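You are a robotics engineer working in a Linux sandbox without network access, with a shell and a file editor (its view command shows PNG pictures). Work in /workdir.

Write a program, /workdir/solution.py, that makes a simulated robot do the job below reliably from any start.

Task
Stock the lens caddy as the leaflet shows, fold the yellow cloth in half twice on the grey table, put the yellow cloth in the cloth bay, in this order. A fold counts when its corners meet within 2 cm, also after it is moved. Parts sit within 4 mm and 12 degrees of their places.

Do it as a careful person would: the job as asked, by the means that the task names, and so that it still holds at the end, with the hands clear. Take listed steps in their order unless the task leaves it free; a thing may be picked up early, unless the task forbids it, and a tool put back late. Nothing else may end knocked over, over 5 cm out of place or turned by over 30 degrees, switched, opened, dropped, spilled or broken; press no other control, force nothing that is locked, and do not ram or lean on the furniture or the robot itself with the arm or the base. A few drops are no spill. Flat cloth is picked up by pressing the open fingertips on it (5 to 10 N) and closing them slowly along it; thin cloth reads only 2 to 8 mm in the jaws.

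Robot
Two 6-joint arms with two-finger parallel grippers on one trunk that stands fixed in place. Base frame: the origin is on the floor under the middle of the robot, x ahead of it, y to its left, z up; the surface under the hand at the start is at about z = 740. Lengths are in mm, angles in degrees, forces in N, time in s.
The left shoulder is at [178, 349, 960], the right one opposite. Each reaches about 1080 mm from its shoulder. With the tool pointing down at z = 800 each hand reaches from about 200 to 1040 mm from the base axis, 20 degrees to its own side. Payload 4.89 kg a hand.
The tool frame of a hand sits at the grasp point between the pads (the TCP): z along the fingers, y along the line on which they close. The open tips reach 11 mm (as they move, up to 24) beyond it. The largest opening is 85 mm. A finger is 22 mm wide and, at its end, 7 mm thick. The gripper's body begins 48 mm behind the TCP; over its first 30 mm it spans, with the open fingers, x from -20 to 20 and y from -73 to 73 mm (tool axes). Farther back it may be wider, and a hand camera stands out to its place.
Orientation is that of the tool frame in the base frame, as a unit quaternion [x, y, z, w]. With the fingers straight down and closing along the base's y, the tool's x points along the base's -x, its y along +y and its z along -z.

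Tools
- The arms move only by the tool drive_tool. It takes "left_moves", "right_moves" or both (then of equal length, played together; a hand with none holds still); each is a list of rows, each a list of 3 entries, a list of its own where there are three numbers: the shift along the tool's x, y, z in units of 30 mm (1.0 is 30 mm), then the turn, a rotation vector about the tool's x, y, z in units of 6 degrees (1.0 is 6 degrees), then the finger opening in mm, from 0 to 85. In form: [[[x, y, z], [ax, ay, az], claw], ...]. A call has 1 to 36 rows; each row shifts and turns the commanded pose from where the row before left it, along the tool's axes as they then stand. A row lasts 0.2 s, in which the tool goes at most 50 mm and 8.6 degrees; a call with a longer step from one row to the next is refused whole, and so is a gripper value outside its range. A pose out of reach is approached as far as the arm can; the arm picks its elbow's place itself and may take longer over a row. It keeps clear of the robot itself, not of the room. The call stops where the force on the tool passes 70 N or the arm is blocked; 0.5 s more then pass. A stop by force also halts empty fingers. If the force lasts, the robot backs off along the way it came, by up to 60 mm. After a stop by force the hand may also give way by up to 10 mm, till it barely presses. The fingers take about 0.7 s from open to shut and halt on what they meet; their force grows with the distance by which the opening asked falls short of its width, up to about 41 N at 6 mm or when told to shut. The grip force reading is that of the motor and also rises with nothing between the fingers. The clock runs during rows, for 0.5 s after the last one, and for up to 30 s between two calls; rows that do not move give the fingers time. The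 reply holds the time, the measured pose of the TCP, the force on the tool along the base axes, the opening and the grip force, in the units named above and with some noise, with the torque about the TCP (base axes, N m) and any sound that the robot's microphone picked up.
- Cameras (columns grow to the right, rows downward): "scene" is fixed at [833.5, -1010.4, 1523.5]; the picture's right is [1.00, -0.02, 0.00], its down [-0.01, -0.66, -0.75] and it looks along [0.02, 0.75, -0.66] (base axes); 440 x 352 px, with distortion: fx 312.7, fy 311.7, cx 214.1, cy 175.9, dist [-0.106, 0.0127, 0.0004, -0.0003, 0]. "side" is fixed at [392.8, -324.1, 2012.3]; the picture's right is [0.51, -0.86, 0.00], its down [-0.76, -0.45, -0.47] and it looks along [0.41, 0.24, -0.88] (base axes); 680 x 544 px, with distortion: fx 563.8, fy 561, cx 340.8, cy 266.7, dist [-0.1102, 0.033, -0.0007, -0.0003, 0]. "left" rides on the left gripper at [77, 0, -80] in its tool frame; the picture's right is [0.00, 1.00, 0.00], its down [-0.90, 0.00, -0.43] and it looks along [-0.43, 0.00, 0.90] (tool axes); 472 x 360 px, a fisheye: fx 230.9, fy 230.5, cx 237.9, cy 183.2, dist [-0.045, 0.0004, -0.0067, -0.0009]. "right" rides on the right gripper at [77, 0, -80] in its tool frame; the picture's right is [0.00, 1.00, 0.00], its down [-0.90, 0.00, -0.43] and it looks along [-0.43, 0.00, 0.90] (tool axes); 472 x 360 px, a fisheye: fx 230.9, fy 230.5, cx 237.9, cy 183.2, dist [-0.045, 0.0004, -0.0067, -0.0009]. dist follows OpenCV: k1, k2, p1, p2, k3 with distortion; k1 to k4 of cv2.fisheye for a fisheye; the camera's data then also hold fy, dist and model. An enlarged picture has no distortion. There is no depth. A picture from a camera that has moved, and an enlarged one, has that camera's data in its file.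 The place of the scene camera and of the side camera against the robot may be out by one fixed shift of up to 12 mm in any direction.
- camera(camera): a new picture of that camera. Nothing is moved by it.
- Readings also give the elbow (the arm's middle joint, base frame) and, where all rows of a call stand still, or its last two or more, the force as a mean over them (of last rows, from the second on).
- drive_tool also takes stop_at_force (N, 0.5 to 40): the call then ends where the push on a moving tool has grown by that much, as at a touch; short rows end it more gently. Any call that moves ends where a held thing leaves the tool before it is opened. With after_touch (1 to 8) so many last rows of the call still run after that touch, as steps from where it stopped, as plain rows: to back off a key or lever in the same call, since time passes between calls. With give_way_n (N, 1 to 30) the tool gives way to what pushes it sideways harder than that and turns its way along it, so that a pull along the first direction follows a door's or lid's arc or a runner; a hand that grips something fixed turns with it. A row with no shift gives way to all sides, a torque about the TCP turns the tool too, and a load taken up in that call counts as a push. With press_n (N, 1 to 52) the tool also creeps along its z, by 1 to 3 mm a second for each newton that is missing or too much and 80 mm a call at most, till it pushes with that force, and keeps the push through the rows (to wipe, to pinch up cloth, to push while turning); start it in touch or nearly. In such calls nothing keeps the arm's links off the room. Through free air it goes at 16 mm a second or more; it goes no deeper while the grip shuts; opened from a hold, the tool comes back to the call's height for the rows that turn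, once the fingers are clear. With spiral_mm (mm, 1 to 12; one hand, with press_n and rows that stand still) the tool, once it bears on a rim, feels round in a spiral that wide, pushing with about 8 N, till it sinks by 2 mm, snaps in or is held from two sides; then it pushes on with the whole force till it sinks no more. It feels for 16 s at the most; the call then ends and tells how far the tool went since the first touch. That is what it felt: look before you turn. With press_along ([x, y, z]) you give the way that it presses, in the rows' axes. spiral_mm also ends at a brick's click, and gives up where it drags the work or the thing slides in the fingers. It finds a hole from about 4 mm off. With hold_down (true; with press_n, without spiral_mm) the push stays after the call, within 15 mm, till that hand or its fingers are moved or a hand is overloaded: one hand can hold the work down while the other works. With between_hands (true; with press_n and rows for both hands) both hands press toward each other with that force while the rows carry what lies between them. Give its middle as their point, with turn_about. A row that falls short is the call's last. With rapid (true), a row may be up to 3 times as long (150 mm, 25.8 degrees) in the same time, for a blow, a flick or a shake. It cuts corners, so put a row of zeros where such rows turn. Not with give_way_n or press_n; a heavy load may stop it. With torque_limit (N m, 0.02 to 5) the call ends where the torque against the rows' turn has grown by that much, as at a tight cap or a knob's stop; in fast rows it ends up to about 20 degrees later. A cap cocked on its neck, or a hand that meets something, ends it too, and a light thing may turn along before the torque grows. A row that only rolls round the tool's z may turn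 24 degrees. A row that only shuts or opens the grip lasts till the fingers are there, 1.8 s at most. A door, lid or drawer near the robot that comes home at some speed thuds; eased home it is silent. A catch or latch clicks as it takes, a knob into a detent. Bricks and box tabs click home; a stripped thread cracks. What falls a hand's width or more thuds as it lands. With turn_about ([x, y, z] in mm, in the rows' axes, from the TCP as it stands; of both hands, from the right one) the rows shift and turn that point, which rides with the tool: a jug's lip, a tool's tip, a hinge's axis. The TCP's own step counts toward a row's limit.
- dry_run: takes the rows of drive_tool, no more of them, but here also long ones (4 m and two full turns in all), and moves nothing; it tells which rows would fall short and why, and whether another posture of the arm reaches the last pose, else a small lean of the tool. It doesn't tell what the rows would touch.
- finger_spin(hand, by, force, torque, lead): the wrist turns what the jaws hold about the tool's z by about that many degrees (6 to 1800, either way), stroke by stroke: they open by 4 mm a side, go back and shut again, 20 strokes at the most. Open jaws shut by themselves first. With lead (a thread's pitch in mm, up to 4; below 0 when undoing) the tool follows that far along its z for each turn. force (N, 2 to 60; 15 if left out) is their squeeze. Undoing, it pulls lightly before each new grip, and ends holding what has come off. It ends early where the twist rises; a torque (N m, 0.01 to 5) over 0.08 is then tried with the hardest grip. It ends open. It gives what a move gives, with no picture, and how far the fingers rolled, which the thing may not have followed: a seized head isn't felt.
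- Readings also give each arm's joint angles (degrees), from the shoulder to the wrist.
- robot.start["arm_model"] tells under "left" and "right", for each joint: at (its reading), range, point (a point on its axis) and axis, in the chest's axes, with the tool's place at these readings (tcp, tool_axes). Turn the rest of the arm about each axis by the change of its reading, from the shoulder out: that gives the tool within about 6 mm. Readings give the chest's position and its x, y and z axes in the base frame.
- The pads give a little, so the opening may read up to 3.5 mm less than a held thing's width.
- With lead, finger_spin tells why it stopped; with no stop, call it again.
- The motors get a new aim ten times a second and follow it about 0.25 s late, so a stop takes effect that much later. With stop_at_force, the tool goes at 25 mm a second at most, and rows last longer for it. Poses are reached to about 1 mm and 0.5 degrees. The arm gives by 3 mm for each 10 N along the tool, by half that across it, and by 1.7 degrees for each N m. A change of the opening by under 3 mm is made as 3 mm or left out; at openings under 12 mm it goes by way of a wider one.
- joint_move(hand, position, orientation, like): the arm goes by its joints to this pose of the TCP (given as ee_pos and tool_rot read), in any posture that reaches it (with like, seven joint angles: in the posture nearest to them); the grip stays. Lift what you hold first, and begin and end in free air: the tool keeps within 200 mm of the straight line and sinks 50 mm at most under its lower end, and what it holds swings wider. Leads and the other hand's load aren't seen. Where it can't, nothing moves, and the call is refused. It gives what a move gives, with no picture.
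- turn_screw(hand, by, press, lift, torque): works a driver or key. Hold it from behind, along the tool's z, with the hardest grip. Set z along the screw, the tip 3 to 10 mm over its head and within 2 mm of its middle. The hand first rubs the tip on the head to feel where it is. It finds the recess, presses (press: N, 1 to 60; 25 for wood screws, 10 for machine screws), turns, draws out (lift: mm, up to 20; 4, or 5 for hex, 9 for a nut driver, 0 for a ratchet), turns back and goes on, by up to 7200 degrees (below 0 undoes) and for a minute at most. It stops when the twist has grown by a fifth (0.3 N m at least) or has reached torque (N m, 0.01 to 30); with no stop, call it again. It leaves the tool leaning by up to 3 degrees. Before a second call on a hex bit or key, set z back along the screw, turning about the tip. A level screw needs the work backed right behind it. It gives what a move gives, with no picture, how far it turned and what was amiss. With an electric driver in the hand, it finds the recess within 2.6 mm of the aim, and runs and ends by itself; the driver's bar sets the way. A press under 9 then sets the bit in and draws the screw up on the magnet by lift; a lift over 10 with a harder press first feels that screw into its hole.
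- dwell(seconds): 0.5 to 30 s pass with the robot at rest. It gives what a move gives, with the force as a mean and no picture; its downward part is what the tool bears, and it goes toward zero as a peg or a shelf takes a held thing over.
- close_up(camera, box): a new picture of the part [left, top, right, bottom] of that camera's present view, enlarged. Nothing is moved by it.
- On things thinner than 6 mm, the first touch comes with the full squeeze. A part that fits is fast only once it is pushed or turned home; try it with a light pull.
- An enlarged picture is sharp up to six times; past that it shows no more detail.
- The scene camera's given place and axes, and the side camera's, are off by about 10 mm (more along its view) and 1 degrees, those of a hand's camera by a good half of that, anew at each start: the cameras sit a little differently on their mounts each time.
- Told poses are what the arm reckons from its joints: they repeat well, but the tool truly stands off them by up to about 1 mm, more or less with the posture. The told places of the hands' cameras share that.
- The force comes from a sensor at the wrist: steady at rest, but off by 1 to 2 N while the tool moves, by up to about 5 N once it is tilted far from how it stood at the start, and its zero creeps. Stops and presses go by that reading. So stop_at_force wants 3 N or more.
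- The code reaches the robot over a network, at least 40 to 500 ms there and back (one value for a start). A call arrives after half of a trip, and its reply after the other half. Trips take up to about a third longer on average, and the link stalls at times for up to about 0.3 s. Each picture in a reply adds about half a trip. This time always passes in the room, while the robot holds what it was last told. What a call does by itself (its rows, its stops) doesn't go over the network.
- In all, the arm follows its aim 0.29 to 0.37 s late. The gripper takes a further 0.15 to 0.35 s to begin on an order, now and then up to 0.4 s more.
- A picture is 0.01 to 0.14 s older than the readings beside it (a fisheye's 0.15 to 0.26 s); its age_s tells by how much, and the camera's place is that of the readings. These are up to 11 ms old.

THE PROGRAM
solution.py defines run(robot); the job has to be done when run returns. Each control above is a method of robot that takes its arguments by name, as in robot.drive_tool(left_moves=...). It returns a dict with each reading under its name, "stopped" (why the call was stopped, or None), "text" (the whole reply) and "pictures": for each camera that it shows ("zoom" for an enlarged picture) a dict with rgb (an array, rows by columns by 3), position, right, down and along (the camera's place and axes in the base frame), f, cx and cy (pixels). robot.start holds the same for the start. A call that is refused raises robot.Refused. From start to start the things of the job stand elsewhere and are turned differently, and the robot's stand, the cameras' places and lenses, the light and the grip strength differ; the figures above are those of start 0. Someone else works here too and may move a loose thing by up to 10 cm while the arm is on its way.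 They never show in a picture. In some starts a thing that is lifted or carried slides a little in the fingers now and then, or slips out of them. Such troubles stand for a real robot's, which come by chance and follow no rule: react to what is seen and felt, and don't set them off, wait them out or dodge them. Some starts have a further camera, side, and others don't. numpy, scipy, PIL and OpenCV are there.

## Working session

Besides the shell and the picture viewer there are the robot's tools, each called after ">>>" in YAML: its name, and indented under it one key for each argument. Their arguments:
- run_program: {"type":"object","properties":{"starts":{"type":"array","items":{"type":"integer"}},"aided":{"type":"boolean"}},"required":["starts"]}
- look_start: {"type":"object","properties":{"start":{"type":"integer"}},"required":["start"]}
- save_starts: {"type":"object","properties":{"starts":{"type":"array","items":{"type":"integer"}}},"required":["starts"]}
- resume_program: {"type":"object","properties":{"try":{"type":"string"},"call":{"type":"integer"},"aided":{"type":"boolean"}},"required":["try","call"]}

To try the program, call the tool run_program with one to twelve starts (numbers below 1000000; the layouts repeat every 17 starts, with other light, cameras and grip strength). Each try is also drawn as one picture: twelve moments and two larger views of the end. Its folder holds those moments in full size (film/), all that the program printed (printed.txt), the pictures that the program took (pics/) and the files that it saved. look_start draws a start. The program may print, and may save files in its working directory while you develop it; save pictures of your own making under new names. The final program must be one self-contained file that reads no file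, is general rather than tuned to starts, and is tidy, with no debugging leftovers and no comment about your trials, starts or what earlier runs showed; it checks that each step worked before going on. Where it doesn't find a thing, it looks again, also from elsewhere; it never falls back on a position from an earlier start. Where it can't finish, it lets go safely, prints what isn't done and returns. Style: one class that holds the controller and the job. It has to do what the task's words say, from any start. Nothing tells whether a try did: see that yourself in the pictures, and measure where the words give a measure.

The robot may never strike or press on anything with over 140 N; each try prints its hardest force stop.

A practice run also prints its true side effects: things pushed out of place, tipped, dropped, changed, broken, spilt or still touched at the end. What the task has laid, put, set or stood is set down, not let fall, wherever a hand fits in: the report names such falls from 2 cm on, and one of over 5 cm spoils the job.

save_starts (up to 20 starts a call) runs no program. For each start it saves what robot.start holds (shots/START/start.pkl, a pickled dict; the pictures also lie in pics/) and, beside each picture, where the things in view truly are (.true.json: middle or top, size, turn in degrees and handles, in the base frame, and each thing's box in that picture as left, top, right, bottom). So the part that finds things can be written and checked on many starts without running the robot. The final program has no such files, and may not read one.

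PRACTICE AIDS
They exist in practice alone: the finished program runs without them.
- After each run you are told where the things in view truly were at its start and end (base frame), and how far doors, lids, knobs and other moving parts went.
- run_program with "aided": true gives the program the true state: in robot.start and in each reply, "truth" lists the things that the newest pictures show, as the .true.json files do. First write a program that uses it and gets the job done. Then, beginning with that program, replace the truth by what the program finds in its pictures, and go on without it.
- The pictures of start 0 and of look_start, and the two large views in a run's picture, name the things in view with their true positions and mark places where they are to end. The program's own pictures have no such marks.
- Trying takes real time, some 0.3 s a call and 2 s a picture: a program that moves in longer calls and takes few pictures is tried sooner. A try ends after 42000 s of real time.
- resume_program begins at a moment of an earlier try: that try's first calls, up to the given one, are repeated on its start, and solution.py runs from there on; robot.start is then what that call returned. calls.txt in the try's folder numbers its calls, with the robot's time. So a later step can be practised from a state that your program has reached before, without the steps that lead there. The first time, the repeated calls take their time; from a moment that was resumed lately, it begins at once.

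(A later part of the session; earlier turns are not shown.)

```bash
cd /workdir; cat src/70_spread.py src/75_fold.py src/80_job.py
```

```text
    # ------------------------------------------------------- spreading the cloth

    @staticmethod
    def footprint(*corners):
        """Points all over a shape that is symmetric about the x axis, from the corners of one half."""
        return np.array([[x, share * y, 0] for first, second in zip(corners, corners[1:])
                         for x, y in np.linspace(first, second, 6) for share in np.linspace(-1, 1, 7)])

    def corner_holds(self, cloth, pairs):
        """Places by which the crumpled cloth could be taken up, one each or else two, and how much they promise."""
        corners = self.vertices(cloth)
        for corner in corners:
            corner["used"] = any(np.linalg.norm(place[:2] - corner["place"]) < 60 for place in self.released)
        holds = [(0.12 + 0.3 * corner["trust"] - abs(corner["angle"] - 70) / 600 - 0.3 * corner["used"], [corner["place"]])
                 for corner in corners]
        ends = [(corner, dict(place=end, trust=0.0, clean=0.0, used=False)) for corner in corners for end in corner["ends"]]
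        for one, other in [*combinations(corners, 2), *ends] if pairs else ():
            span = np.linalg.norm(one["place"] - other["place"])
            straight = np.abs(self.mapped(cloth, "depth", np.linspace(one["place"], other["place"], 20))).max() < 16
            value = 0.2 * (one["trust"] + other["trust"]) + 0.15 * (one["clean"] + other["clean"])
            value += 0.25 * min(1.0, span / (CLOTH - 15)) - 0.6 * (one["used"] and other["used"])
            if span < 1.14 * CLOTH:
                value += 0.3 * one["trust"] * other["trust"] + 0.12 * straight
            if span > 135:
                holds.append((value, [one["place"], other["place"]]))
        self.note("corners", *[(c["place"].astype(int).tolist(), int(c["angle"]), round(float(c["clean"]), 1), round(float(c["trust"]), 1), self.dev_trust(c)) for c in corners])
        return holds

    def edge_holds(self, cloth):
        """The edges of a roughly square cloth as holds. Laying it mends the edge that trails, so best is a sound
        edge across from a flawed one; the near edge can't be drawn in over the table's."""
        corners, flaws = self.quadrangle(cloth), self.edge_flaws(cloth).sum(0)
        near = np.argmin(corners[:, 0] + np.roll(corners[:, 0], 1))
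        self.note("edges", *[np.r_[(corners[k] + corners[k - 1]) / 2, flaws[k]].round() for k in range(4)])
        return [(2 + np.clip(flaws[k - 2] - flaws[k], -50, 50) / 60 - 0.9 * (k == near), [corners[k - 1], corners[k]])
                for k in range(4)]

    def plan_hold(self, cloth, places):
        """The cost of pinching these places, the poses, and the heading behind which the cloth trails."""
        middle = np.mean(places, 0)
        way = self.unit(middle - cloth["middle"][:2] + [12, 0])
        if len(places) == 1:
            choices = [{"right": places[0]}, {"left": places[0]}]
        else:
            line = self.unit(places[0] - places[1])
            way = way - (way @ line) * line
            choices = [dict(zip(HANDS, order)) for order in (places, places[::-1])
                       if (order[0] - order[1]) @ [0, 1] > -0.3 * np.linalg.norm(order[0] - order[1])]
        plans = []
        for choice in choices:
            options = {hand: self.corner_options(hand, cloth, place, self.dev_splay * self.unit(middle - place) - way)
                       for hand, place in choice.items()}
            cost, poses = self.easiest(options, (0, HOVER), ARM_GAP + PINCH / 2)
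            if len(choice) > 1:
                cost += abs(self.wrap(self.heading(choice["left"] - choice["right"]) - 100)) / 4
                cost += 40 * (self.wrap(self.heading(choice["left"] - choice["right"]) - self.heading(way)) < 0)
            plans.append((cost + 30 * ("right" not in choice), poses, self.heading(way)))
        return min(plans, key=lambda plan: plan[0])

    def off_line(self, heading, wanted):
        """How far the line from the right hand to the left would be from a wanted one, at this heading."""
        return abs(heading + self.wrap(90 * self.pinched["left"]["side"] + self.facing, 90) - self.facing - wanted)

    def lay_spread(self):
        """Lays the cloth that hangs between both hands, over the table's edge if they face that way."""
        span = self.hold()[1]
        if self.pinched["left"]["side"] > 0:
            return self.lay_over_edge(np.interp(span, [200, 280], [235, 200]), span / 2 + 35, WORKPLACE)
        return self.lay(CLOTH, span / 2 + 25, lambda heading: self.off_line(heading, 90) / 1.5)

    def shake_out(self, cloth):
        """Takes the cloth up by its best corners and lays it out anew; returns the place near which it then lies."""
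        # Small, and no larger than before two hands last laid it: it is doubled up and has to hang from one corner.
        doubled = cloth["area"] < min(0.45, self.last_area + 0.04)
        holds = self.corner_holds(cloth, not doubled) + (self.edge_holds(cloth) if cloth["area"] > 0.75 else [])
        holds = [(value + self.chance.normal(0, 0.04), places) for value, places in holds]
        self.folds = 0
        best, poses = -np.inf, None
        for value, places in sorted(holds, key=lambda hold: -hold[0]):
            if value > best + 0.02:
                cost, *plan = self.plan_hold(cloth, places)
                self.note("hold", value, cost, *[place.round() for place in places])
                if value - cost / 400 > best:
                    best, (poses, heading), anchor = value - cost / 400, plan, np.mean(places, 0)
        if poses is None:
            raise self.Unfinished("the cloth lies out of reach")
        laid = False
        if self.pinch(cloth, poses, heading, PINCH, anchor if len(poses) > 1 else None):
            middle, span = self.hold()
            self.cl("taken")
            over = np.r_[(middle[:2] + cloth["middle"][:2]) / 2, TABLE_Z + 1.2 * CLOTH]
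            if len(poses) == 1:
                laid = (self.bring((over, heading, 0), step=30.0)
                        and self.lay(1.3 * CLOTH, 20, lambda heading: abs(self.wrap(heading + 90)) / 3))
            else:
                square = min(heading + np.arange(-180, 181, 5), key=lambda heading: self.off_line(heading, 90))
                laid = (self.bring((over - 100 * UP, heading, span), (over, square, span), step=30.0, rest=3)
                        and self.stretch(1.36 * CLOTH) and self.dev_hang()
                        and self.lay_spread())
        if not self.pinched:
            return cloth["middle"]
        self.note("laid", laid, *[self.width(hand) for hand in self.pinched])
        if laid:
            self.released, self.missed = [self.tips(hand) for hand in self.pinched], []
            self.last_area = cloth["area"] if len(poses) > 1 else 0.0
        return self.unpinch(True) - self.turn(self.facing).apply([120 * laid, 0, 0])

    def rectangle(self, cloth):
        """The middle and the half sides, as vectors, of the least rectangle round the cloth; the short side first."""
        corners = cv2.boxPoints(cv2.minAreaRect(cloth["outline"].astype(np.float32))).astype(float)
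        return corners.mean(0), *sorted([(corners[1] - corners[0]) / 2, (corners[2] - corners[1]) / 2], key=np.linalg.norm)

    def quadrangle(self, cloth):
        """The cloth's four outermost points in turn, beginning with the ends of a long side."""
        _, short, long = (self.unit(way) for way in self.rectangle(cloth))
        reach = cloth["outline"] @ np.array([short - long, short + long, long - short, -long - short]).T
        return np.array([cloth["outline"][far > far.max() - 1.5].mean(0) for far in reach.T])

    def edge_flaws(self, cloth):
        """By how many mm each edge, which ends at a corner of the quadrangle, is short, bowed, and spoilt by a hem."""
        corners = self.quadrangle(cloth)
        edges = np.linspace(np.roll(corners, 1, 0), corners, 21)
        band = edges[2:-2, None] + np.arange(8, 23, 2)[:, None, None] * self.unit(corners.mean(0) - edges[10])
        raised = self.mapped(cloth, "height", band) - np.median(cloth["height"][cloth["depth"] > 35])
        return np.array([np.abs(CLOTH - np.linalg.norm(edges[-1] - edges[0], axis=1)),
                         np.abs(self.mapped(cloth, "depth", edges)).max(0), 4 * np.clip(raised, -3, 10).mean((0, 1))])

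    def diagonals(self, cloth):
        corners = self.quadrangle(cloth)
        return np.linalg.norm(corners[:2] - corners[2:], axis=1)

    def flaw(self, cloth):
        """By how many mm the cloth misses lying flat with its four corners out."""
        if cloth["area"] < 0.75:
            return CLOTH
        self.note("flaw", self.edge_flaws(cloth).round(), self.diagonals(cloth).round(), cloth["area"], np.percentile(cloth["height"][cloth["depth"] > 5], [10, 50, 90, 99]))
        return max(self.edge_flaws(cloth)[:2].max(), 0.8 * abs(np.linalg.norm(self.diagonals(cloth)) - 2 * CLOTH))

    def stroke(self, strokes):
        """Sets the shut fingertips of one hand or both on the cloth and slides them, each from a place by a shift.

        Tells whether they could get there.
        """
        options = {hand: [option for askew in range(-90, 91, 30) for option in
                          self.pinch_options(place, self.bearing(hand, place) + askew, 0.0, abs(askew) / 30)]
                   for hand, (place, _) in strokes.items()}
        shifts = {hand: np.r_[shift, 0, 0, 0, 0] for hand, (_, shift) in strokes.items()}
        options = {hand: [(cost, pose) for cost, pose in options[hand]
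                          if any(self.allowed(hand, [(cost, pose + shifts[hand])], (0,)))] for hand in strokes}
        poses = self.easiest(options, (0, HOVER))[1]
        if poses is None:
            return False
        middle = np.mean([pose[:3] for pose in poses.values()], 0)
        self.opening.update({hand: 0.0 for hand in poses})
        if (not self.assemble({hand: self.outside(hand, pose, middle, HOVER) for hand, pose in poses.items()})
                or self.move({hand: [self.raised(pose, 18)] for hand, pose in poses.items()}, step=25.0)):
            return False
        self.move({hand: [self.raised(pose, 1)] for hand, pose in poses.items()}, step=5.0, stop_at_force=3)
        self.drive({hand: self.still(hand, 4) for hand in poses}, press_n=4)
        self.move({hand: [self.pose(hand) + shifts[hand]] for hand in poses}, step=2.5, rest=2, press_n=4)
        self.cl("drawn")
        self.move({hand: [self.raised(self.pose(hand) - 3 * self.unit(shifts[hand]), 3)] for hand in poses}, step=0.8)
        self.move({hand: [self.raised(self.pose(hand), HOVER)] for hand in poses}, step=20.0)
        return True

    def true_up(self, cloth):
        """Draws the flat cloth out along its shorter diagonal, towards a square; returns the place near which it lies."""
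        diagonals = self.diagonals(cloth)
        left, right = sorted(self.quadrangle(cloth)[diagonals.argmin()::2], key=lambda end: -end[1])
        line, by = self.unit(left - right), np.ptp(diagonals) / 8 + self.dev_iron
        self.note("iron", diagonals, by)
        self.stroke(dict(left=(left - 28 * line, by * line), right=(right + 28 * line, -by * line)))
        return cloth["middle"]

    # ------------------------------------------------- folding it and stowing it

    def halve(self, cloth, places, opening, half, width, lane):
        """Folds the cloth by lifting it at two places on the line of the fold and laying both halves out together.

        It is laid as near as can be to the y given as lane. Returns the place near which it then lies.
        """
        middle, depth = np.mean(places, 0), half - opening / 2
        plans = [self.easiest({hand: self.ridge_options(hand, place, middle - place, opening)
                               for hand, place in zip(HANDS, places[::side])}, (0, HOVER, depth + 25)) + (side,)
                 for side in (1, -1) if side * self.unit(places[0] - places[1])[1] > -0.3]
        _, poses, side = min(plans, key=lambda plan: plan[0])
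        self.note("halve", [plan[0] for plan in plans], side, *(poses or {}).values())
        if poses is not None:
            heading = self.heading(side * (places[0] - places[1])) - 90
            # The half ahead comes to lie below and has the longer way round the fingertips.
            back = np.r_[self.turn(heading).apply([-opening / 16, 0, 0]), 0, 0, 0]
            if self.pinch(cloth, {hand: pose + back for hand, pose in poses.items()}, self.wrap(heading), opening):
                middle, span = self.hold()
                self.cl("taken")
                folded = (self.bring((np.r_[middle[:2], TABLE_Z + depth + 40], self.facing, span + 3), step=16.0) and self.dev_hang()
                          and self.lay_over_edge(depth + 10, width / 2 + 5, [self.table[0][0] + 80, lane, TABLE_Z]))
                self.cl("placed")
                self.folds, self.open_side = (self.folds + 1) * folded, side
                self.released = [self.tips(hand) for hand in self.pinched]
        return self.unpinch(False) - [depth / 2, 0, 0] if self.pinched else cloth["middle"]

    def fold_across(self, cloth):
        """Folds the flat cloth in half by the middles of two opposite edges."""
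        corners = self.quadrangle(cloth)
        middles = (corners + np.roll(corners, 1, 0)) / 2
        ends = max(middles[::2], middles[1::2], key=lambda ends: abs(ends[0, 1] - ends[1, 1]))
        line = self.unit(ends[0] - ends[1])
        return self.halve(cloth, [ends[0] - 22 * line, ends[1] + 22 * line], 40.0, CLOTH / 2, CLOTH, FOLDING_LANE)

    def fold_again(self, cloth):
        """Folds the strip in half, along the line midway between the corners of its open side, which is the near one."""
        corners = self.quadrangle(cloth)
        near, far = sorted([corners[:2], corners[2:]], key=lambda side: side[:, 0].mean())
        line = self.unit(near[0] - near[1])[::-1] * [1, -1]
        inside = near.mean(0) + np.arange(-30, CLOTH)[:, None] * line * np.sign(line[0])
        inside = inside[self.mapped(cloth, "depth", inside) > 0]
        lane = max(self.in_caddy(BAY_MIDDLE)[1] - 230, 2 * FOLDING_LANE)
        return self.halve(cloth, [inside[22], inside[-18]], 60.0, np.linalg.norm(near[0] - near[1]) / 2, len(inside), lane)

    def misfit(self, cloth, sides):
        """By how many mm the folded cloth's outline misses a rectangle with these sides."""
        _, short, long = self.rectangle(cloth)
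        seen = 2 * np.linalg.norm([short, long], axis=1)
        gaps = (seen.prod() - cloth["area"] * CLOTH ** 2) / seen.sum()
        self.note("misfit", seen, gaps, cloth["area"])
        return max(np.abs(seen - sides).max(), 2 * gaps)

    def way_into_bay(self, start, heading):
        """The stations along which the folded cloth, trailing the hand, is drawn over a wall and into the bay."""
        middle = self.in_caddy(BAY_MIDDLE * [1, 1, 0])
        footprint = self.footprint((15, CLOTH / 4), (-110, CLOTH / 4))
        t = np.linspace(0, 1, 25)[1:, None]
        weights = np.hstack([(1 - t) ** 3, 3 * t * (1 - t) ** 2, 3 * t ** 2 * (1 - t), t ** 3])
        plans = []
        for way, lead, run in product(self.caddy[1].apply(AROUND[[0, 3, 4]]), range(30, 280, 40), range(30, 280, 40)):
            curve = weights @ [start, start + self.turn(heading).apply([lead, 0, 0]), middle - (140 + run) * way, middle - 140 * way]
            places = np.vstack([curve + LOW * UP, [middle + ahead * way + up * UP for ahead, up in OVER_WALL]])
            tail, headings = start - self.turn(heading).apply([60, 0, 0]), [heading]
            for place in places * [1, 1, 0] + TABLE_Z * UP:
                tail = place - 60 * self.unit(place - tail)
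                headings.append(self.wrap(self.heading(place - tail), headings[-1]))
            room = min(self.leeway(place + self.turn(at).apply(footprint)).min() for place, at in zip(curve[2::3], headings[3::3]))
            strides = np.linalg.norm(np.diff(curve, axis=0), axis=1)
            bend = np.abs(np.diff(headings[1:len(curve) + 1]) / strides).max()
            askew = abs(self.wrap(headings[len(curve)] - self.heading(way)))
            plans.append((3 * max(0, 8 - room) + askew + 25 * bend + strides.sum() / 25,
                          [(place, at, 0) for place, at in zip(places, headings[1:])]))
        cost, stations = min(plans, key=lambda plan: plan[0])
        self.note("way into bay", cost, *[np.r_[station[0], station[1]] for station in stations[2::7]])
        return stations[2:len(t):3] + stations[len(t):]

    def stow(self, cloth):
        """Takes the folded cloth by the middle of its last fold and draws it into the bay.

        Returns the place near which it then lies.
        """
        opening, inset, anchored = self.dev_grip
        middle, short, long = self.rectangle(cloth)
        ahead = self.turn(self.facing).apply([1, 0, 0])[:2]
        way = self.unit(max(short, -short, long, -long, key=lambda side: self.unit(side) @ ahead))
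        line, heading = middle + np.arange(CLOTH)[:, None] * way, self.heading(way)
        place = line[np.flatnonzero(self.mapped(cloth, "depth", line) > inset)[-1]]
        across = self.turn(heading).apply([0, self.open_side, 0])[:2]
        stations = self.way_into_bay(np.r_[place + anchored * opening / 2 * across, TABLE_Z], heading)
        plans = []
        for hand, twist in product(HANDS, (0, 180)):
            yaw = self.wrap(heading + twist, self.bearing(hand, place))
            cost, poses = self.easiest({hand: self.pinch_options(place, yaw, opening)}, (0, HOVER))
            grips = {hand: dict(side=0, twist=yaw - heading, pitch=0)}
            plans.append((cost + np.mean([self.stance(*station, grips)[0] for station in stations]), poses))
        cost, poses = min(plans, key=lambda plan: plan[0])
        self.note("stow", self.dev_grip, self.open_side, *[plan[0] for plan in plans])
        if cost < np.inf and self.pinch(cloth, poses, heading, opening, place + 50 * across if anchored else None):
            self.cl("taken")
            if self.bring(*stations[:-len(OVER_WALL)], step=12.0) and self.dev_hang():
                self.bring(*stations[-len(OVER_WALL):], step=10.0, rest=2)
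            self.cl("placed")
        return self.unpinch(False) - self.turn(self.facing).apply([50, 0, 0]) if self.pinched else cloth["middle"]

    def in_bay(self, cloth):
        """Whether the cloth lies on the bay's floor, within its walls."""
        outline = np.c_[cloth["outline"], np.full(len(cloth["outline"]), TABLE_Z)]
        local = self.caddy[1].inv().apply(outline - self.caddy[0]) - BAY_MIDDLE
        self.note("in bay", (np.abs(local[:, :2]) - BAY_HALF).max(0), np.percentile(cloth["height"][cloth["depth"] > 3], [10, 50, 90, 99]))
        return (np.abs(local[:, :2]) < BAY_HALF + 2).all()

    # ----------------------------------------------------------------- the job

    def prepare(self):
        """Finds the table and the things on it, and how both hands' cameras sit."""
        self.find_table()
        self.find_things()
        for _ in range(2):
            self.park(WORKER)
            if self.calibrate(OTHER[WORKER]):
                break
            self.park(OTHER[WORKER])
            self.find_things()
        self.park(OTHER[WORKER])

    def stock_caddy(self):
        """Puts every part that isn't in its hole there, in the leaflet's order."""
        for name in PARTS:
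            self.stock(name)

    def survey_room(self):
        """Brings the map of the table up to date; returns the place near which the cloth lies, or None."""
        pictures = self.overview("right")
        self.leaflet = self.spot_leaflet(pictures)
        self.map_room()
        points = self.spot_cloth(pictures)
        return np.median(points, 0) if len(points) else None

    def check_room(self):
        """Makes sure that the caddy still stands where it did."""
        self.park(OTHER[WORKER])
        if not self.check_caddy():
            self.find_things()
        self.map_room()

    def next_step(self, cloth):
        """The step that the cloth is ready for as it lies now; None once it lies folded in the bay."""
        slack = np.interp(len(self.steps), [15, MOST_STEPS], [0, 10])
        if self.folds == 2 and self.misfit(cloth, [CLOTH / 2, CLOTH / 2]) < 30 + slack + 100 * self.stowed:
            if not self.stowed:
                return self.stow
            if self.in_bay(cloth):
                return None
        if self.folds == 1 and self.misfit(cloth, [CLOTH / 2, CLOTH]) < 26 + slack:
            return self.fold_again
        if self.folds == 0 and self.flaw(cloth) < 12 + slack:
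            askew = np.ptp(self.diagonals(cloth)) > 9 and self.steps[-2:] != [self.true_up] * 2
            return self.true_up if askew else self.fold_across
        return self.shake_out

    def fold_and_stow(self):
        """Folds the cloth twice and puts it into the bay, laying it out anew whenever a step has turned out badly."""
        near = self.survey_room()
        while len(self.steps) < MOST_STEPS and not self.dev_late():
            if self.folds == 2 and self.steps[-1] == self.fold_again:
                self.check_room()
            cloth = self.find_cloth(near)
            self.pairs("folds %d" % self.folds)
            self.stowed = self.ground(cloth["middle"]) > TABLE_Z
            step = self.next_step(cloth)
            step = self.dev_step(step)
            if step is None:
                return
            if self.steps[-2:] == [step] * 2:
                step = self.shake_out
            if self.folds == 2 and step == self.shake_out:
                self.last_area = 1.0
            self.steps.append(step)
            self.note("STEP", step.__name__, len(self.steps), cloth["area"])
            near = step(cloth)
        raise self.Unfinished("the cloth could not be folded neatly")
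```

```bash
cd /workdir; cat src/dev.py cx.py e16.py build.sh ed.py
```

```text
    # DEV ONLY
    logf = None
    count = 0
    def note(self, *a, picture=None, shape=None, body=None, image=None, marks=None):
        import time
        if Job.logf is None:
            Job.logf = open("log.txt", "w"); Job.t0 = time.time()
        def f(x):
            if isinstance(x, (float, np.floating)): return "%.2f" % x
            if isinstance(x, np.ndarray): return str(np.round(x.astype(float), 1).tolist()).replace(" ", "")
            return str(x)
        tag = ""
        if picture is not None or image is not None:
            Job.count += 1; tag = "n%03d" % Job.count
            im = image if image is not None else picture["rgb"].copy()
            im = np.ascontiguousarray(im)
            if shape is not None and body is not None:
                pts, _, _ = shape(picture, body)
                for u in self.project(picture, body[0] + body[1].apply(pts)):
                    if np.abs(u).max() < 5000: cv2.circle(im, (int(u[0] * 16), int(u[1] * 16)), 10, (255, 0, 255), -1, cv2.LINE_AA, 4)
            if marks is not None:
                for u in self.project(picture, np.asarray(marks, float).reshape(-1, 3)):
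                    if np.abs(u).max() < 5000: cv2.circle(im, (int(u[0]), int(u[1])), 3, (255, 0, 0), 1)
            cv2.imwrite(tag + "_" + str(a[0]).replace(" ", "_")[:20] + ".jpg", im[..., ::-1], [1, 92])
        print("%5.0f %6.1f c%d" % (time.time() - Job.t0, self.now["time_s"], getattr(self.robot, "calls", 0)), tag, *map(f, a), file=Job.logf, flush=True)
    def keep(self, name, data):
        import pickle
        def slim(x):
            if isinstance(x, dict): return {k: slim(v) for k, v in x.items() if k not in ("tone", "hsv", "open") and not isinstance(k, tuple)}
            if isinstance(x, (list, tuple)): return [slim(v) for v in x]
            return x
        Job.count += 1
        pickle.dump(slim(data), open("k%03d_%s.pkl" % (Job.count, name), "wb"))
    def truth(self, name):
        return getattr(self.robot, "seen", {}).get(name)


class Counted:
    def __init__(s, r):
        s.r, s.calls, s.start, s.Refused, s.seen = r, 0, r.start, r.Refused, {}
        s.take(r.start)
    def take(s, out):
        for t in out.get("truth") or []: s.seen[t["name"]] = t
    def __getattr__(s, k):
        def call(**kw):
            s.calls += 1; out = getattr(s.r, k)(**kw); s.take(out); return out
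        return call



def _cl(s, tag=''):
    c = s.truth('yellow cloth')
    if not c: return None
    q = np.array(c['own_corners'])
    s.note('CL', tag, q.astype(int).tolist(), c['top_z'], c['lies_open'], 'sides', np.linalg.norm(q - np.roll(q, 1, 0), axis=1).round(), 'diag', np.linalg.norm(q[:2] - q[2:], axis=1).round())
    return q
def _shot(s, tag, centre, size=420, cams=('scene', 'side')):
    for cam in cams:
        c = s.robot.start['pictures'].get(cam)
        if c is None: continue
        c = s.mounted(c, np.zeros(6)); u = s.project(c, np.array(centre, float)); k = size / 2 * c['f'] / np.linalg.norm(centre - c['eye'])
        H, W = c['rgb'].shape[:2]
        try: r = s.robot.close_up(camera=cam, box=[int(max(0, u[0] - k)), int(max(0, u[1] - k)), int(min(W, u[0] + k)), int(min(H, u[1] + k))])
        except s.robot.Refused: continue
        s.note(tag + '_' + cam, image=r['pictures']['zoom']['rgb'])
def _hang(s): s.cl('hang'); s.note('widths', s.width('left'), s.width('right')); return True
Job.cl, Job.shot, Job.dev_hang, Job.dev_laid = _cl, _shot, _hang, lambda s: s.cl('laid')
def _setup(s):
    tb = s.truth('grey table'); tc = np.array(tb.get('top', tb.get('centre')))[:2]
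    s.table = np.array([tc - [242, 585], tc + [242, 585]]); cd = s.truth('lens caddy')
    s.caddy = np.r_[cd['centre'][:2], TABLE_Z], s.turn(cd['yaw'])
    s.parts = {n: (np.r_[s.truth(n)['centre'][:2], TABLE_Z], Rotation.identity()) for n in PARTS if s.truth(n)}
    s.leaflet = np.r_[tc + [47, -370], TABLE_Z]; s.map_room()
Job.dev_setup = _setup
def _tq(s): return np.array(s.truth('yellow cloth')['own_corners'], float)
def _shake(s, way, amp, n, rows=1):
    out = {}
    for h in s.pinched:
        d = s.attitude(s.pose(h)).inv().apply(np.array(way, float) * amp) / 30
        row = lambda k: [(k * d / rows).tolist(), [0, 0, 0], 0.0]
        out[h] = [row(.5)] * rows + ([row(-1)] * rows + [row(1)] * rows) * n + [row(-.5)] * rows + [row(0)] * 6
    s.drive(out, rapid=True)
def _flip(s):
    s.facing += 180; s.pinched = {h: (-side, tw - 180, p) for h, (side, tw, p) in s.pinched.items()}
def _view(s, tag):
    c = s.see_cloth(np.array(s.truth('yellow cloth')['centre'])); return c, s.cl('STATE ' + tag)
Job.tq, Job.dev_shake, Job.dev_flip, Job.view = _tq, _shake, _flip, _view
KEEP = 'pinched facing opening mount skews grey table caddy parts stocked free clutter heap'.split()
def _save(s, **more):
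    s.now = s.robot.dwell(seconds=0.5)
    import pickle
    pickle.dump({**{k: getattr(s, k) for k in KEEP}, **more}, open('state_%.1f.pkl' % s.now['time_s'], 'wb')); s.note('SAVED')
def _load(s):
    import pickle, glob
    fs = sorted(f for dt in (0, -.1, -.2, -.3, -.4, -.5, -.6, -.7, -.8, -.9, -1.0) for f in glob.glob('/workdir/runs/*_start%d/state_%.1f.pkl' % (s.S, s.robot.t0 + dt)))
    if not fs: return False
    for k, v in pickle.load(open(fs[-1], 'rb')).items(): setattr(s, k, v)
    s.note('LOADED', fs[-1]); return True
Job.save, Job.load = _save, _load
def _free(s, corners):
    q = s.cl('look'); s.note('free corners', *corners, 'err', *[(q[np.linalg.norm(q[:, :2] - c, axis=1).argmin()] - np.r_[c, 740]) for c in corners])
Job.dev_free = _free
Job.dev_tag = ''
def _trust(s, corner):
    return int(np.linalg.norm(s.tq()[:, :2] - corner['place'], axis=1).min()) if s.truth('yellow cloth') else -1
Job.dev_trust = _trust
def _pairs(s, tag):
    if not s.truth('yellow cloth'): return
    q = s.tq(); d = np.linalg.norm(q[:, None] - q, axis=-1)
    s.note('PAIRS', tag, 'ab %d cd %d | ad %d bc %d | ac %d bd %d' % (d[0, 1], d[2, 3], d[0, 3], d[1, 2], d[0, 2], d[1, 3]))
Job.pairs = _pairs
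Job.dev_scoop, Job.dev_lever, Job.dev_limit = 55.0, 50.0, 1e9
Job.dev_late = lambda s: s.now['time_s'] > s.dev_limit
Job.dev_splay, Job.dev_iron, Job.dev_grip, Job.dev_step = 0.25, 3.0, (32.0, 10, 1), lambda s, step: step
def _held(s, name, picture, body, foot, upright):
    t = s.truth(name)
    if not t: return
    mid = s.height(name) / 2 * UP
    s.note('HELD', name, 'true-prior', np.array(t['centre']) - foot - upright.apply(mid), 'true-fit', np.array(t['centre']) - body[0] - body[1].apply(mid), 'tilt true', t.get('tilt'), 'prior', s.tilt((foot, upright)), 'fit', s.tilt(body))
Job.dev_held = _held

def run(robot):
    import os, re, pickle, json, glob
    r = Counted(robot)
    m = re.search(r'start(\d+)', os.getcwd()); S = int(m.group(1)) if m else -1
    resumed = 'arm_model' not in robot.start or robot.start.get('time_s', 0) > 1
    if resumed:
        now = robot.start; r.t0 = now.get('time_s', 0)
        if S < 0:
            S = FORCE_START
        r.start = pickle.load(open('/workdir/shots/%d/start.pkl' % (S % 17), 'rb'))
        seen = {}
        for f in glob.glob('/workdir/shots/%d/pics/*.true.json' % (S % 17)):
            for t in json.load(open(f))['things']: seen[t['name']] = t
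        r.seen = {**seen, **r.seen}
    s = Job(r); s.S = S; s.resumed = resumed
    if resumed:
        s.now = now if 'left_ee_pos' in now else r.dwell(seconds=0.5)
        s.opening = {h: (0.0 if s.width(h) < 12 else float(min(85, round(s.width(h))))) for h in HANDS}
    s.note('cwd', os.getcwd(), resumed, list(robot.start)[:8])
    try: main(s)
    except Job.Unfinished as e: s.note('UNFINISHED', e)
    except Exception as e:
        import traceback; s.note('CRASH', traceback.format_exc())
FORCE_START = 2
def main(s):
    import time
    t0 = time.time(); rng = np.random.default_rng(s.S)
    Job.dev_late = lambda s: time.time() - t0 > 9000
    def step(s, step):
        if step is None:
            s.note('DONE'); step = s.shake_out
        Job.dev_splay = rng.choice([0.25, 0.55]); Job.dev_iron = rng.choice([2.0, 4.0])
        Job.dev_grip = [(30.0, 9, 1), (30.0, 9, 0), (46.0, 9, 1), (46.0, 9, 0)][rng.integers(4)]
        s.note('VAR', Job.dev_splay, Job.dev_iron)
        s.steps = s.steps[-8:]
        return step
    Job.dev_step = step
    s.prepare(); s.stock_caddy(); s.note('STOCKED', len(s.stocked), s.now['time_s'])
    for _ in range(5):
        try: s.fold_and_stow()
        except Job.Unfinished as e: s.note('UNFINISHED', e)
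        except Exception:
            import traceback; s.note('CRASH', traceback.format_exc())
            if s.pinched: s.unpinch(False)
        if s.dev_late(): break
    s.note('END')
#!/bin/bash
# dev build: ./build.sh main.py
cd /workdir; cat src/[0-9]*.py src/dev.py > lib.py; cat lib.py $1 > solution.py; python3 -m py_compile solution.py && date
import re
def sub(f,a,b):
    f='/workdir/src/'+f; s=open(f).read(); assert s.count(a)==1,(f,a,s.count(a)); open(f,'w').write(s.replace(a,b))
def cut(name):
    """remove a method from whichever file has it; returns (file, position)"""
    import glob
    for f in glob.glob('/workdir/src/[0-9]*.py'):
        s=open(f).read(); m=re.search(r'(    @staticmethod\n)?    def '+name+r'\(.*?\n\n(?=    (def |@|# -)|\Z)',s,re.S)
        if m: open(f,'w').write(s[:m.start()]+s[m.end():]); return f,m.start()
    raise KeyError(name)
def put(name,text):
    f,i=cut(name); s=open(f).read(); open(f,'w').write(s[:i]+text.strip('\n')+'\n\n'+s[i:])
```

```bash
cd /workdir; cat devlib.py | head -60; cat mock.py; ls shots; ls shots/0 shots/0/pics
```

```text
import pickle,glob,sys
from lib import *
np.set_printoptions(precision=2,suppress=True,linewidth=200)
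def job(s=0):
    class R: Refused=Exception
    r=R(); r.start=pickle.load(open(f'/workdir/shots/{s%17}/start.pkl','rb')); j=Job(r); j.note=lambda *a,**k:None; j.keep=lambda *a,**k:None; return j
def redevelop(j,pic,opening=85,mount=None):
    h=pic['hand']
    if mount is not None: j.mount[h]=np.array(mount)
    A=np.array([pic['right'],pic['down'],pic['along']]).T
    A0=np.array([[0,1,0],[-.9031,0,-.4294],[-.4294,0,.9031]]).T
    R=Rotation.from_matrix(A@A0.T); p=pic['position']-R.apply(CAMERA_PLACE)
    y,pi,ro=(R*FINGERS_DOWN.inv()).as_euler('ZYX',degrees=True); j.skews[h]=[]
    return j.develop(h,{k:v for k,v in pic.items() if k not in ('eye','axes')},np.r_[p,y,-pi,ro],pic.get('opening',opening))
def draw(j,pic,shape,body,k=1):
    im=cv2.resize(pic['rgb'],None,fx=k,fy=k,interpolation=cv2.INTER_CUBIC); pts,_,_=shape(pic,body)
    for u in (j.project(pic,body[0]+body[1].apply(pts))+.5)*k-.5: cv2.circle(im,(int(u[0]*16),int(u[1]*16)),14,(255,0,255),-1,cv2.LINE_AA,4)
    return im
def grid(ims,cols,out='/tmp/a.png'):
    ims=list(ims); H=max(i.shape[0] for i in ims); W=max(i.shape[1] for i in ims)
    ims=[cv2.copyMakeBorder(np.ascontiguousarray(i),0,H-i.shape[0],0,W-i.shape[1],0) for i in ims]
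    while len(ims)%cols: ims.append(ims[0]*0)
    cv2.imwrite(out,np.vstack([np.hstack(ims[i:i+cols]) for i in range(0,len(ims),cols)])[...,::-1])
from devlib import *
import json, time
class Mock:
    Refused=Exception
    def __init__(s,n):
        s.start=dict(pickle.load(open(f'/workdir/shots/{n%17}/start.pkl','rb'))); T={}
        for f in glob.glob(f'/workdir/shots/{n%17}/pics/*.true.json'):
            t=json.load(open(f)); t=t if isinstance(t,list) else t.get('things',t)
            for x in t: T[x['name']]=x
        s.seen=T; s.now=dict(s.start); s.calls=0; s.job=None; s.worst=[99,99,99]
    def drive_tool(s,**k):
        s.calls+=1; now=dict(s.now,stopped=None,text='')
        n=len(k.get('left_moves') or k['right_moves']); assert 1<=n<=36
        for i in range(n):
            for h in HANDS:
                if h+'_moves' in k:
                    assert len(k[h+'_moves'])==n
                    d,a,g=k[h+'_moves'][i]; assert np.linalg.norm(d)*30<=50*(1+2*k.get('rapid',0)) and np.linalg.norm(a)*6<=8.6,(d,a)
                    R=Rotation.from_quat(now[h+'_tool_rot']); now[h+'_ee_pos']=now[h+'_ee_pos']+R.apply(np.array(d)*30.); now[h+'_tool_rot']=(R*Rotation.from_rotvec(np.array(a)*6.,degrees=True)).as_quat(); now[h+'_gripper_width']=max(g,1.5)
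            j=s.job; P={h:j.pose_of(h,now[h+'_ee_pos'],Rotation.from_quat(now[h+'_tool_rot'])) for h in HANDS}; B={h:j.limbs(h,P[h]) for h in HANDS}
            s.worst=np.minimum(s.worst,[j.apart(*B.values()),min(j.apart(b,j.clutter) for b in B.values()),min(j.spare_reach(h,P[h]) for h in HANDS)])
            if getattr(s,'loud',0) and (j.apart(*B.values())<12 or min(j.apart(b,j.clutter) for b in B.values())<-4 or min(j.spare_reach(h,P[h]) for h in HANDS)<-20):
                import traceback; print('  BAD',[f.name for f in traceback.extract_stack()[1:-3]],i,'/',n,int(j.apart(*B.values())),[int(j.apart(b,j.clutter)) for b in B.values()],[int(j.spare_reach(h,P[h])) for h in HANDS],*[p.round().astype(int) for p in P.values()])
            now['time_s']+=.2
            if k.get('stop_at_force')==3.5 and np.linalg.norm(now['left_ee_pos']-now['right_ee_pos'])>225: now['stopped']='force'; break
        now['time_s']+=.8; s.now=now; return now
def mjob(n,verbose=False,stocked=True):
    r=Mock(n); j=Job(r); r.job=j
    j.note=(lambda *a,**k:print(*[np.round(x,1) if isinstance(x,(float,np.ndarray)) else x for x in a])) if verbose else (lambda *a,**k:None); j.keep=lambda *a,**k:None
    if stocked:
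        cd=r.seen['lens caddy']
        for nm,p in PARTS.items(): r.seen[nm]=dict(centre=np.array(cd['centre'])+j.turn(cd['yaw']).apply([*p['hole'][:2],0]))
    j.dev_setup(); j.unshifted=lambda *a:True; j.dev_hang=lambda:True; j.cl=lambda *a:None; j.dev_trust=lambda c:1.0; j.park('left'); j.park('right'); r.worst=[99,99,99]
    return j
def synth(j,poly):
    poly=np.array(poly,float)[:,:2]; mid=np.r_[poly.mean(0),742.]; g=j.plane(mid-280,mid+280,1.,742)
    m=np.zeros(g.shape[:2],np.uint8); cv2.fillPoly(m,[np.round(poly-g[0,0,:2])[:,::-1].astype(np.int32)],1); m=m>0
    o=np.concatenate([np.linspace(a,b,int(np.linalg.norm(a-b)),endpoint=False) for a,b in zip(poly,np.roll(poly,-1,0))])
    return dict(origin=g[0,0,:2],depth=ndimage.distance_transform_edt(m)-ndimage.distance_transform_edt(~m),rough=0.*m,height=0.*m,grid=g,outline=o,middle=g[m].mean(0),area=m.sum()/62500,whole=True)

def spy(j):
    u=j.unpinch
    def f(*a): j.last=(j.hold(),j.facing); return u(*a)
    j.unpinch=f
def laid(j,pts):
    (m,sp),h=j.last; return m[:2]+j.turn(h).apply(np.c_[pts,np.zeros(len(pts))])[:,:2]
if __name__=='__main__':
  for n in map(int,sys.argv[2:]):
    j=mjob(n,sys.argv[1]=='v',sys.argv[1]!='u'); spy(j); j.robot.loud=sys.argv[1]=='l'; t=time.time(); out=[]
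    def rep(tag): (m,sp),h=j.last; out.append('%s %s h%d w%s'%(tag,m[:2].astype(int),h,np.array(j.robot.worst).astype(int))); j.robot.worst=[99,99,99]
    c=np.array(j.robot.seen['yellow cloth']['centre'])[:2]
    j.shake_out(synth(j,c+[[0,-120],[35,-80],[35,40],[0,110],[-35,40],[-35,-80]])); rep('a')
    j.shake_out(synth(j,laid(j,[[15,125],[-235,125],[-235,-125],[-100,-125],[15,-60]]))); rep('b')
    cl=synth(j,laid(j,[[15,125],[-235,125],[-235,-125],[15,-125]])); assert j.flaw(cl)<4
    for k in range(4):
        cs=j.quadrangle(cl); cost,poses,h=j.plan_hold(cl,[cs[k-1],cs[k]]); out.append('e%d:%d'%(h,min(cost,999)))
    j.shake_out(synth(j,laid(j,[[0,125],[-235,125],[-235,-125],[-20,-125],[0,-105]]))); rep('edge')
    cl=synth(j,laid(j,[[15,135],[-235,125],[-235,-125],[15,-115]]))
    j.true_up(cl); rep('iron')
    j.fold_across(cl); rep('f%d'%j.folds); cl=synth(j,laid(j,[[10,125],[-115,125],[-115,-125],[10,-125]]))
    j.fold_again(cl); rep('f%d s%d'%(j.folds,j.open_side))
    cl=synth(j,laid(j,[[10,62],[-115,62],[-115,-62],[10,-62]]))
    j.stow(cl); rep('stow %d'%np.linalg.norm(j.last[0][0]-j.in_caddy(BAY_MIDDLE))); cl=synth(j,laid(j,[[10,60],[-110,60],[-110,-60],[10,-60]])); assert j.in_bay(cl)
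    j.last_area=1.0; j.shake_out(cl); rep('out')
    print(n,j.table[0].astype(int),'cpu %d sim %d'%(time.time()-t,j.now['time_s']),*out,sep='|',flush=True)
0
1
10
11
12
13
14
15
16
2
3
4
5
6
7
8
9
shots/0:
pics
start.pkl

shots/0/pics:
000_left.json
000_left.png
000_left.true.json
000_right.json
000_right.png
000_right.true.json
000_scene.json
000_scene.png
000_scene.true.json
000_side.json
000_side.png
000_side.true.json
```

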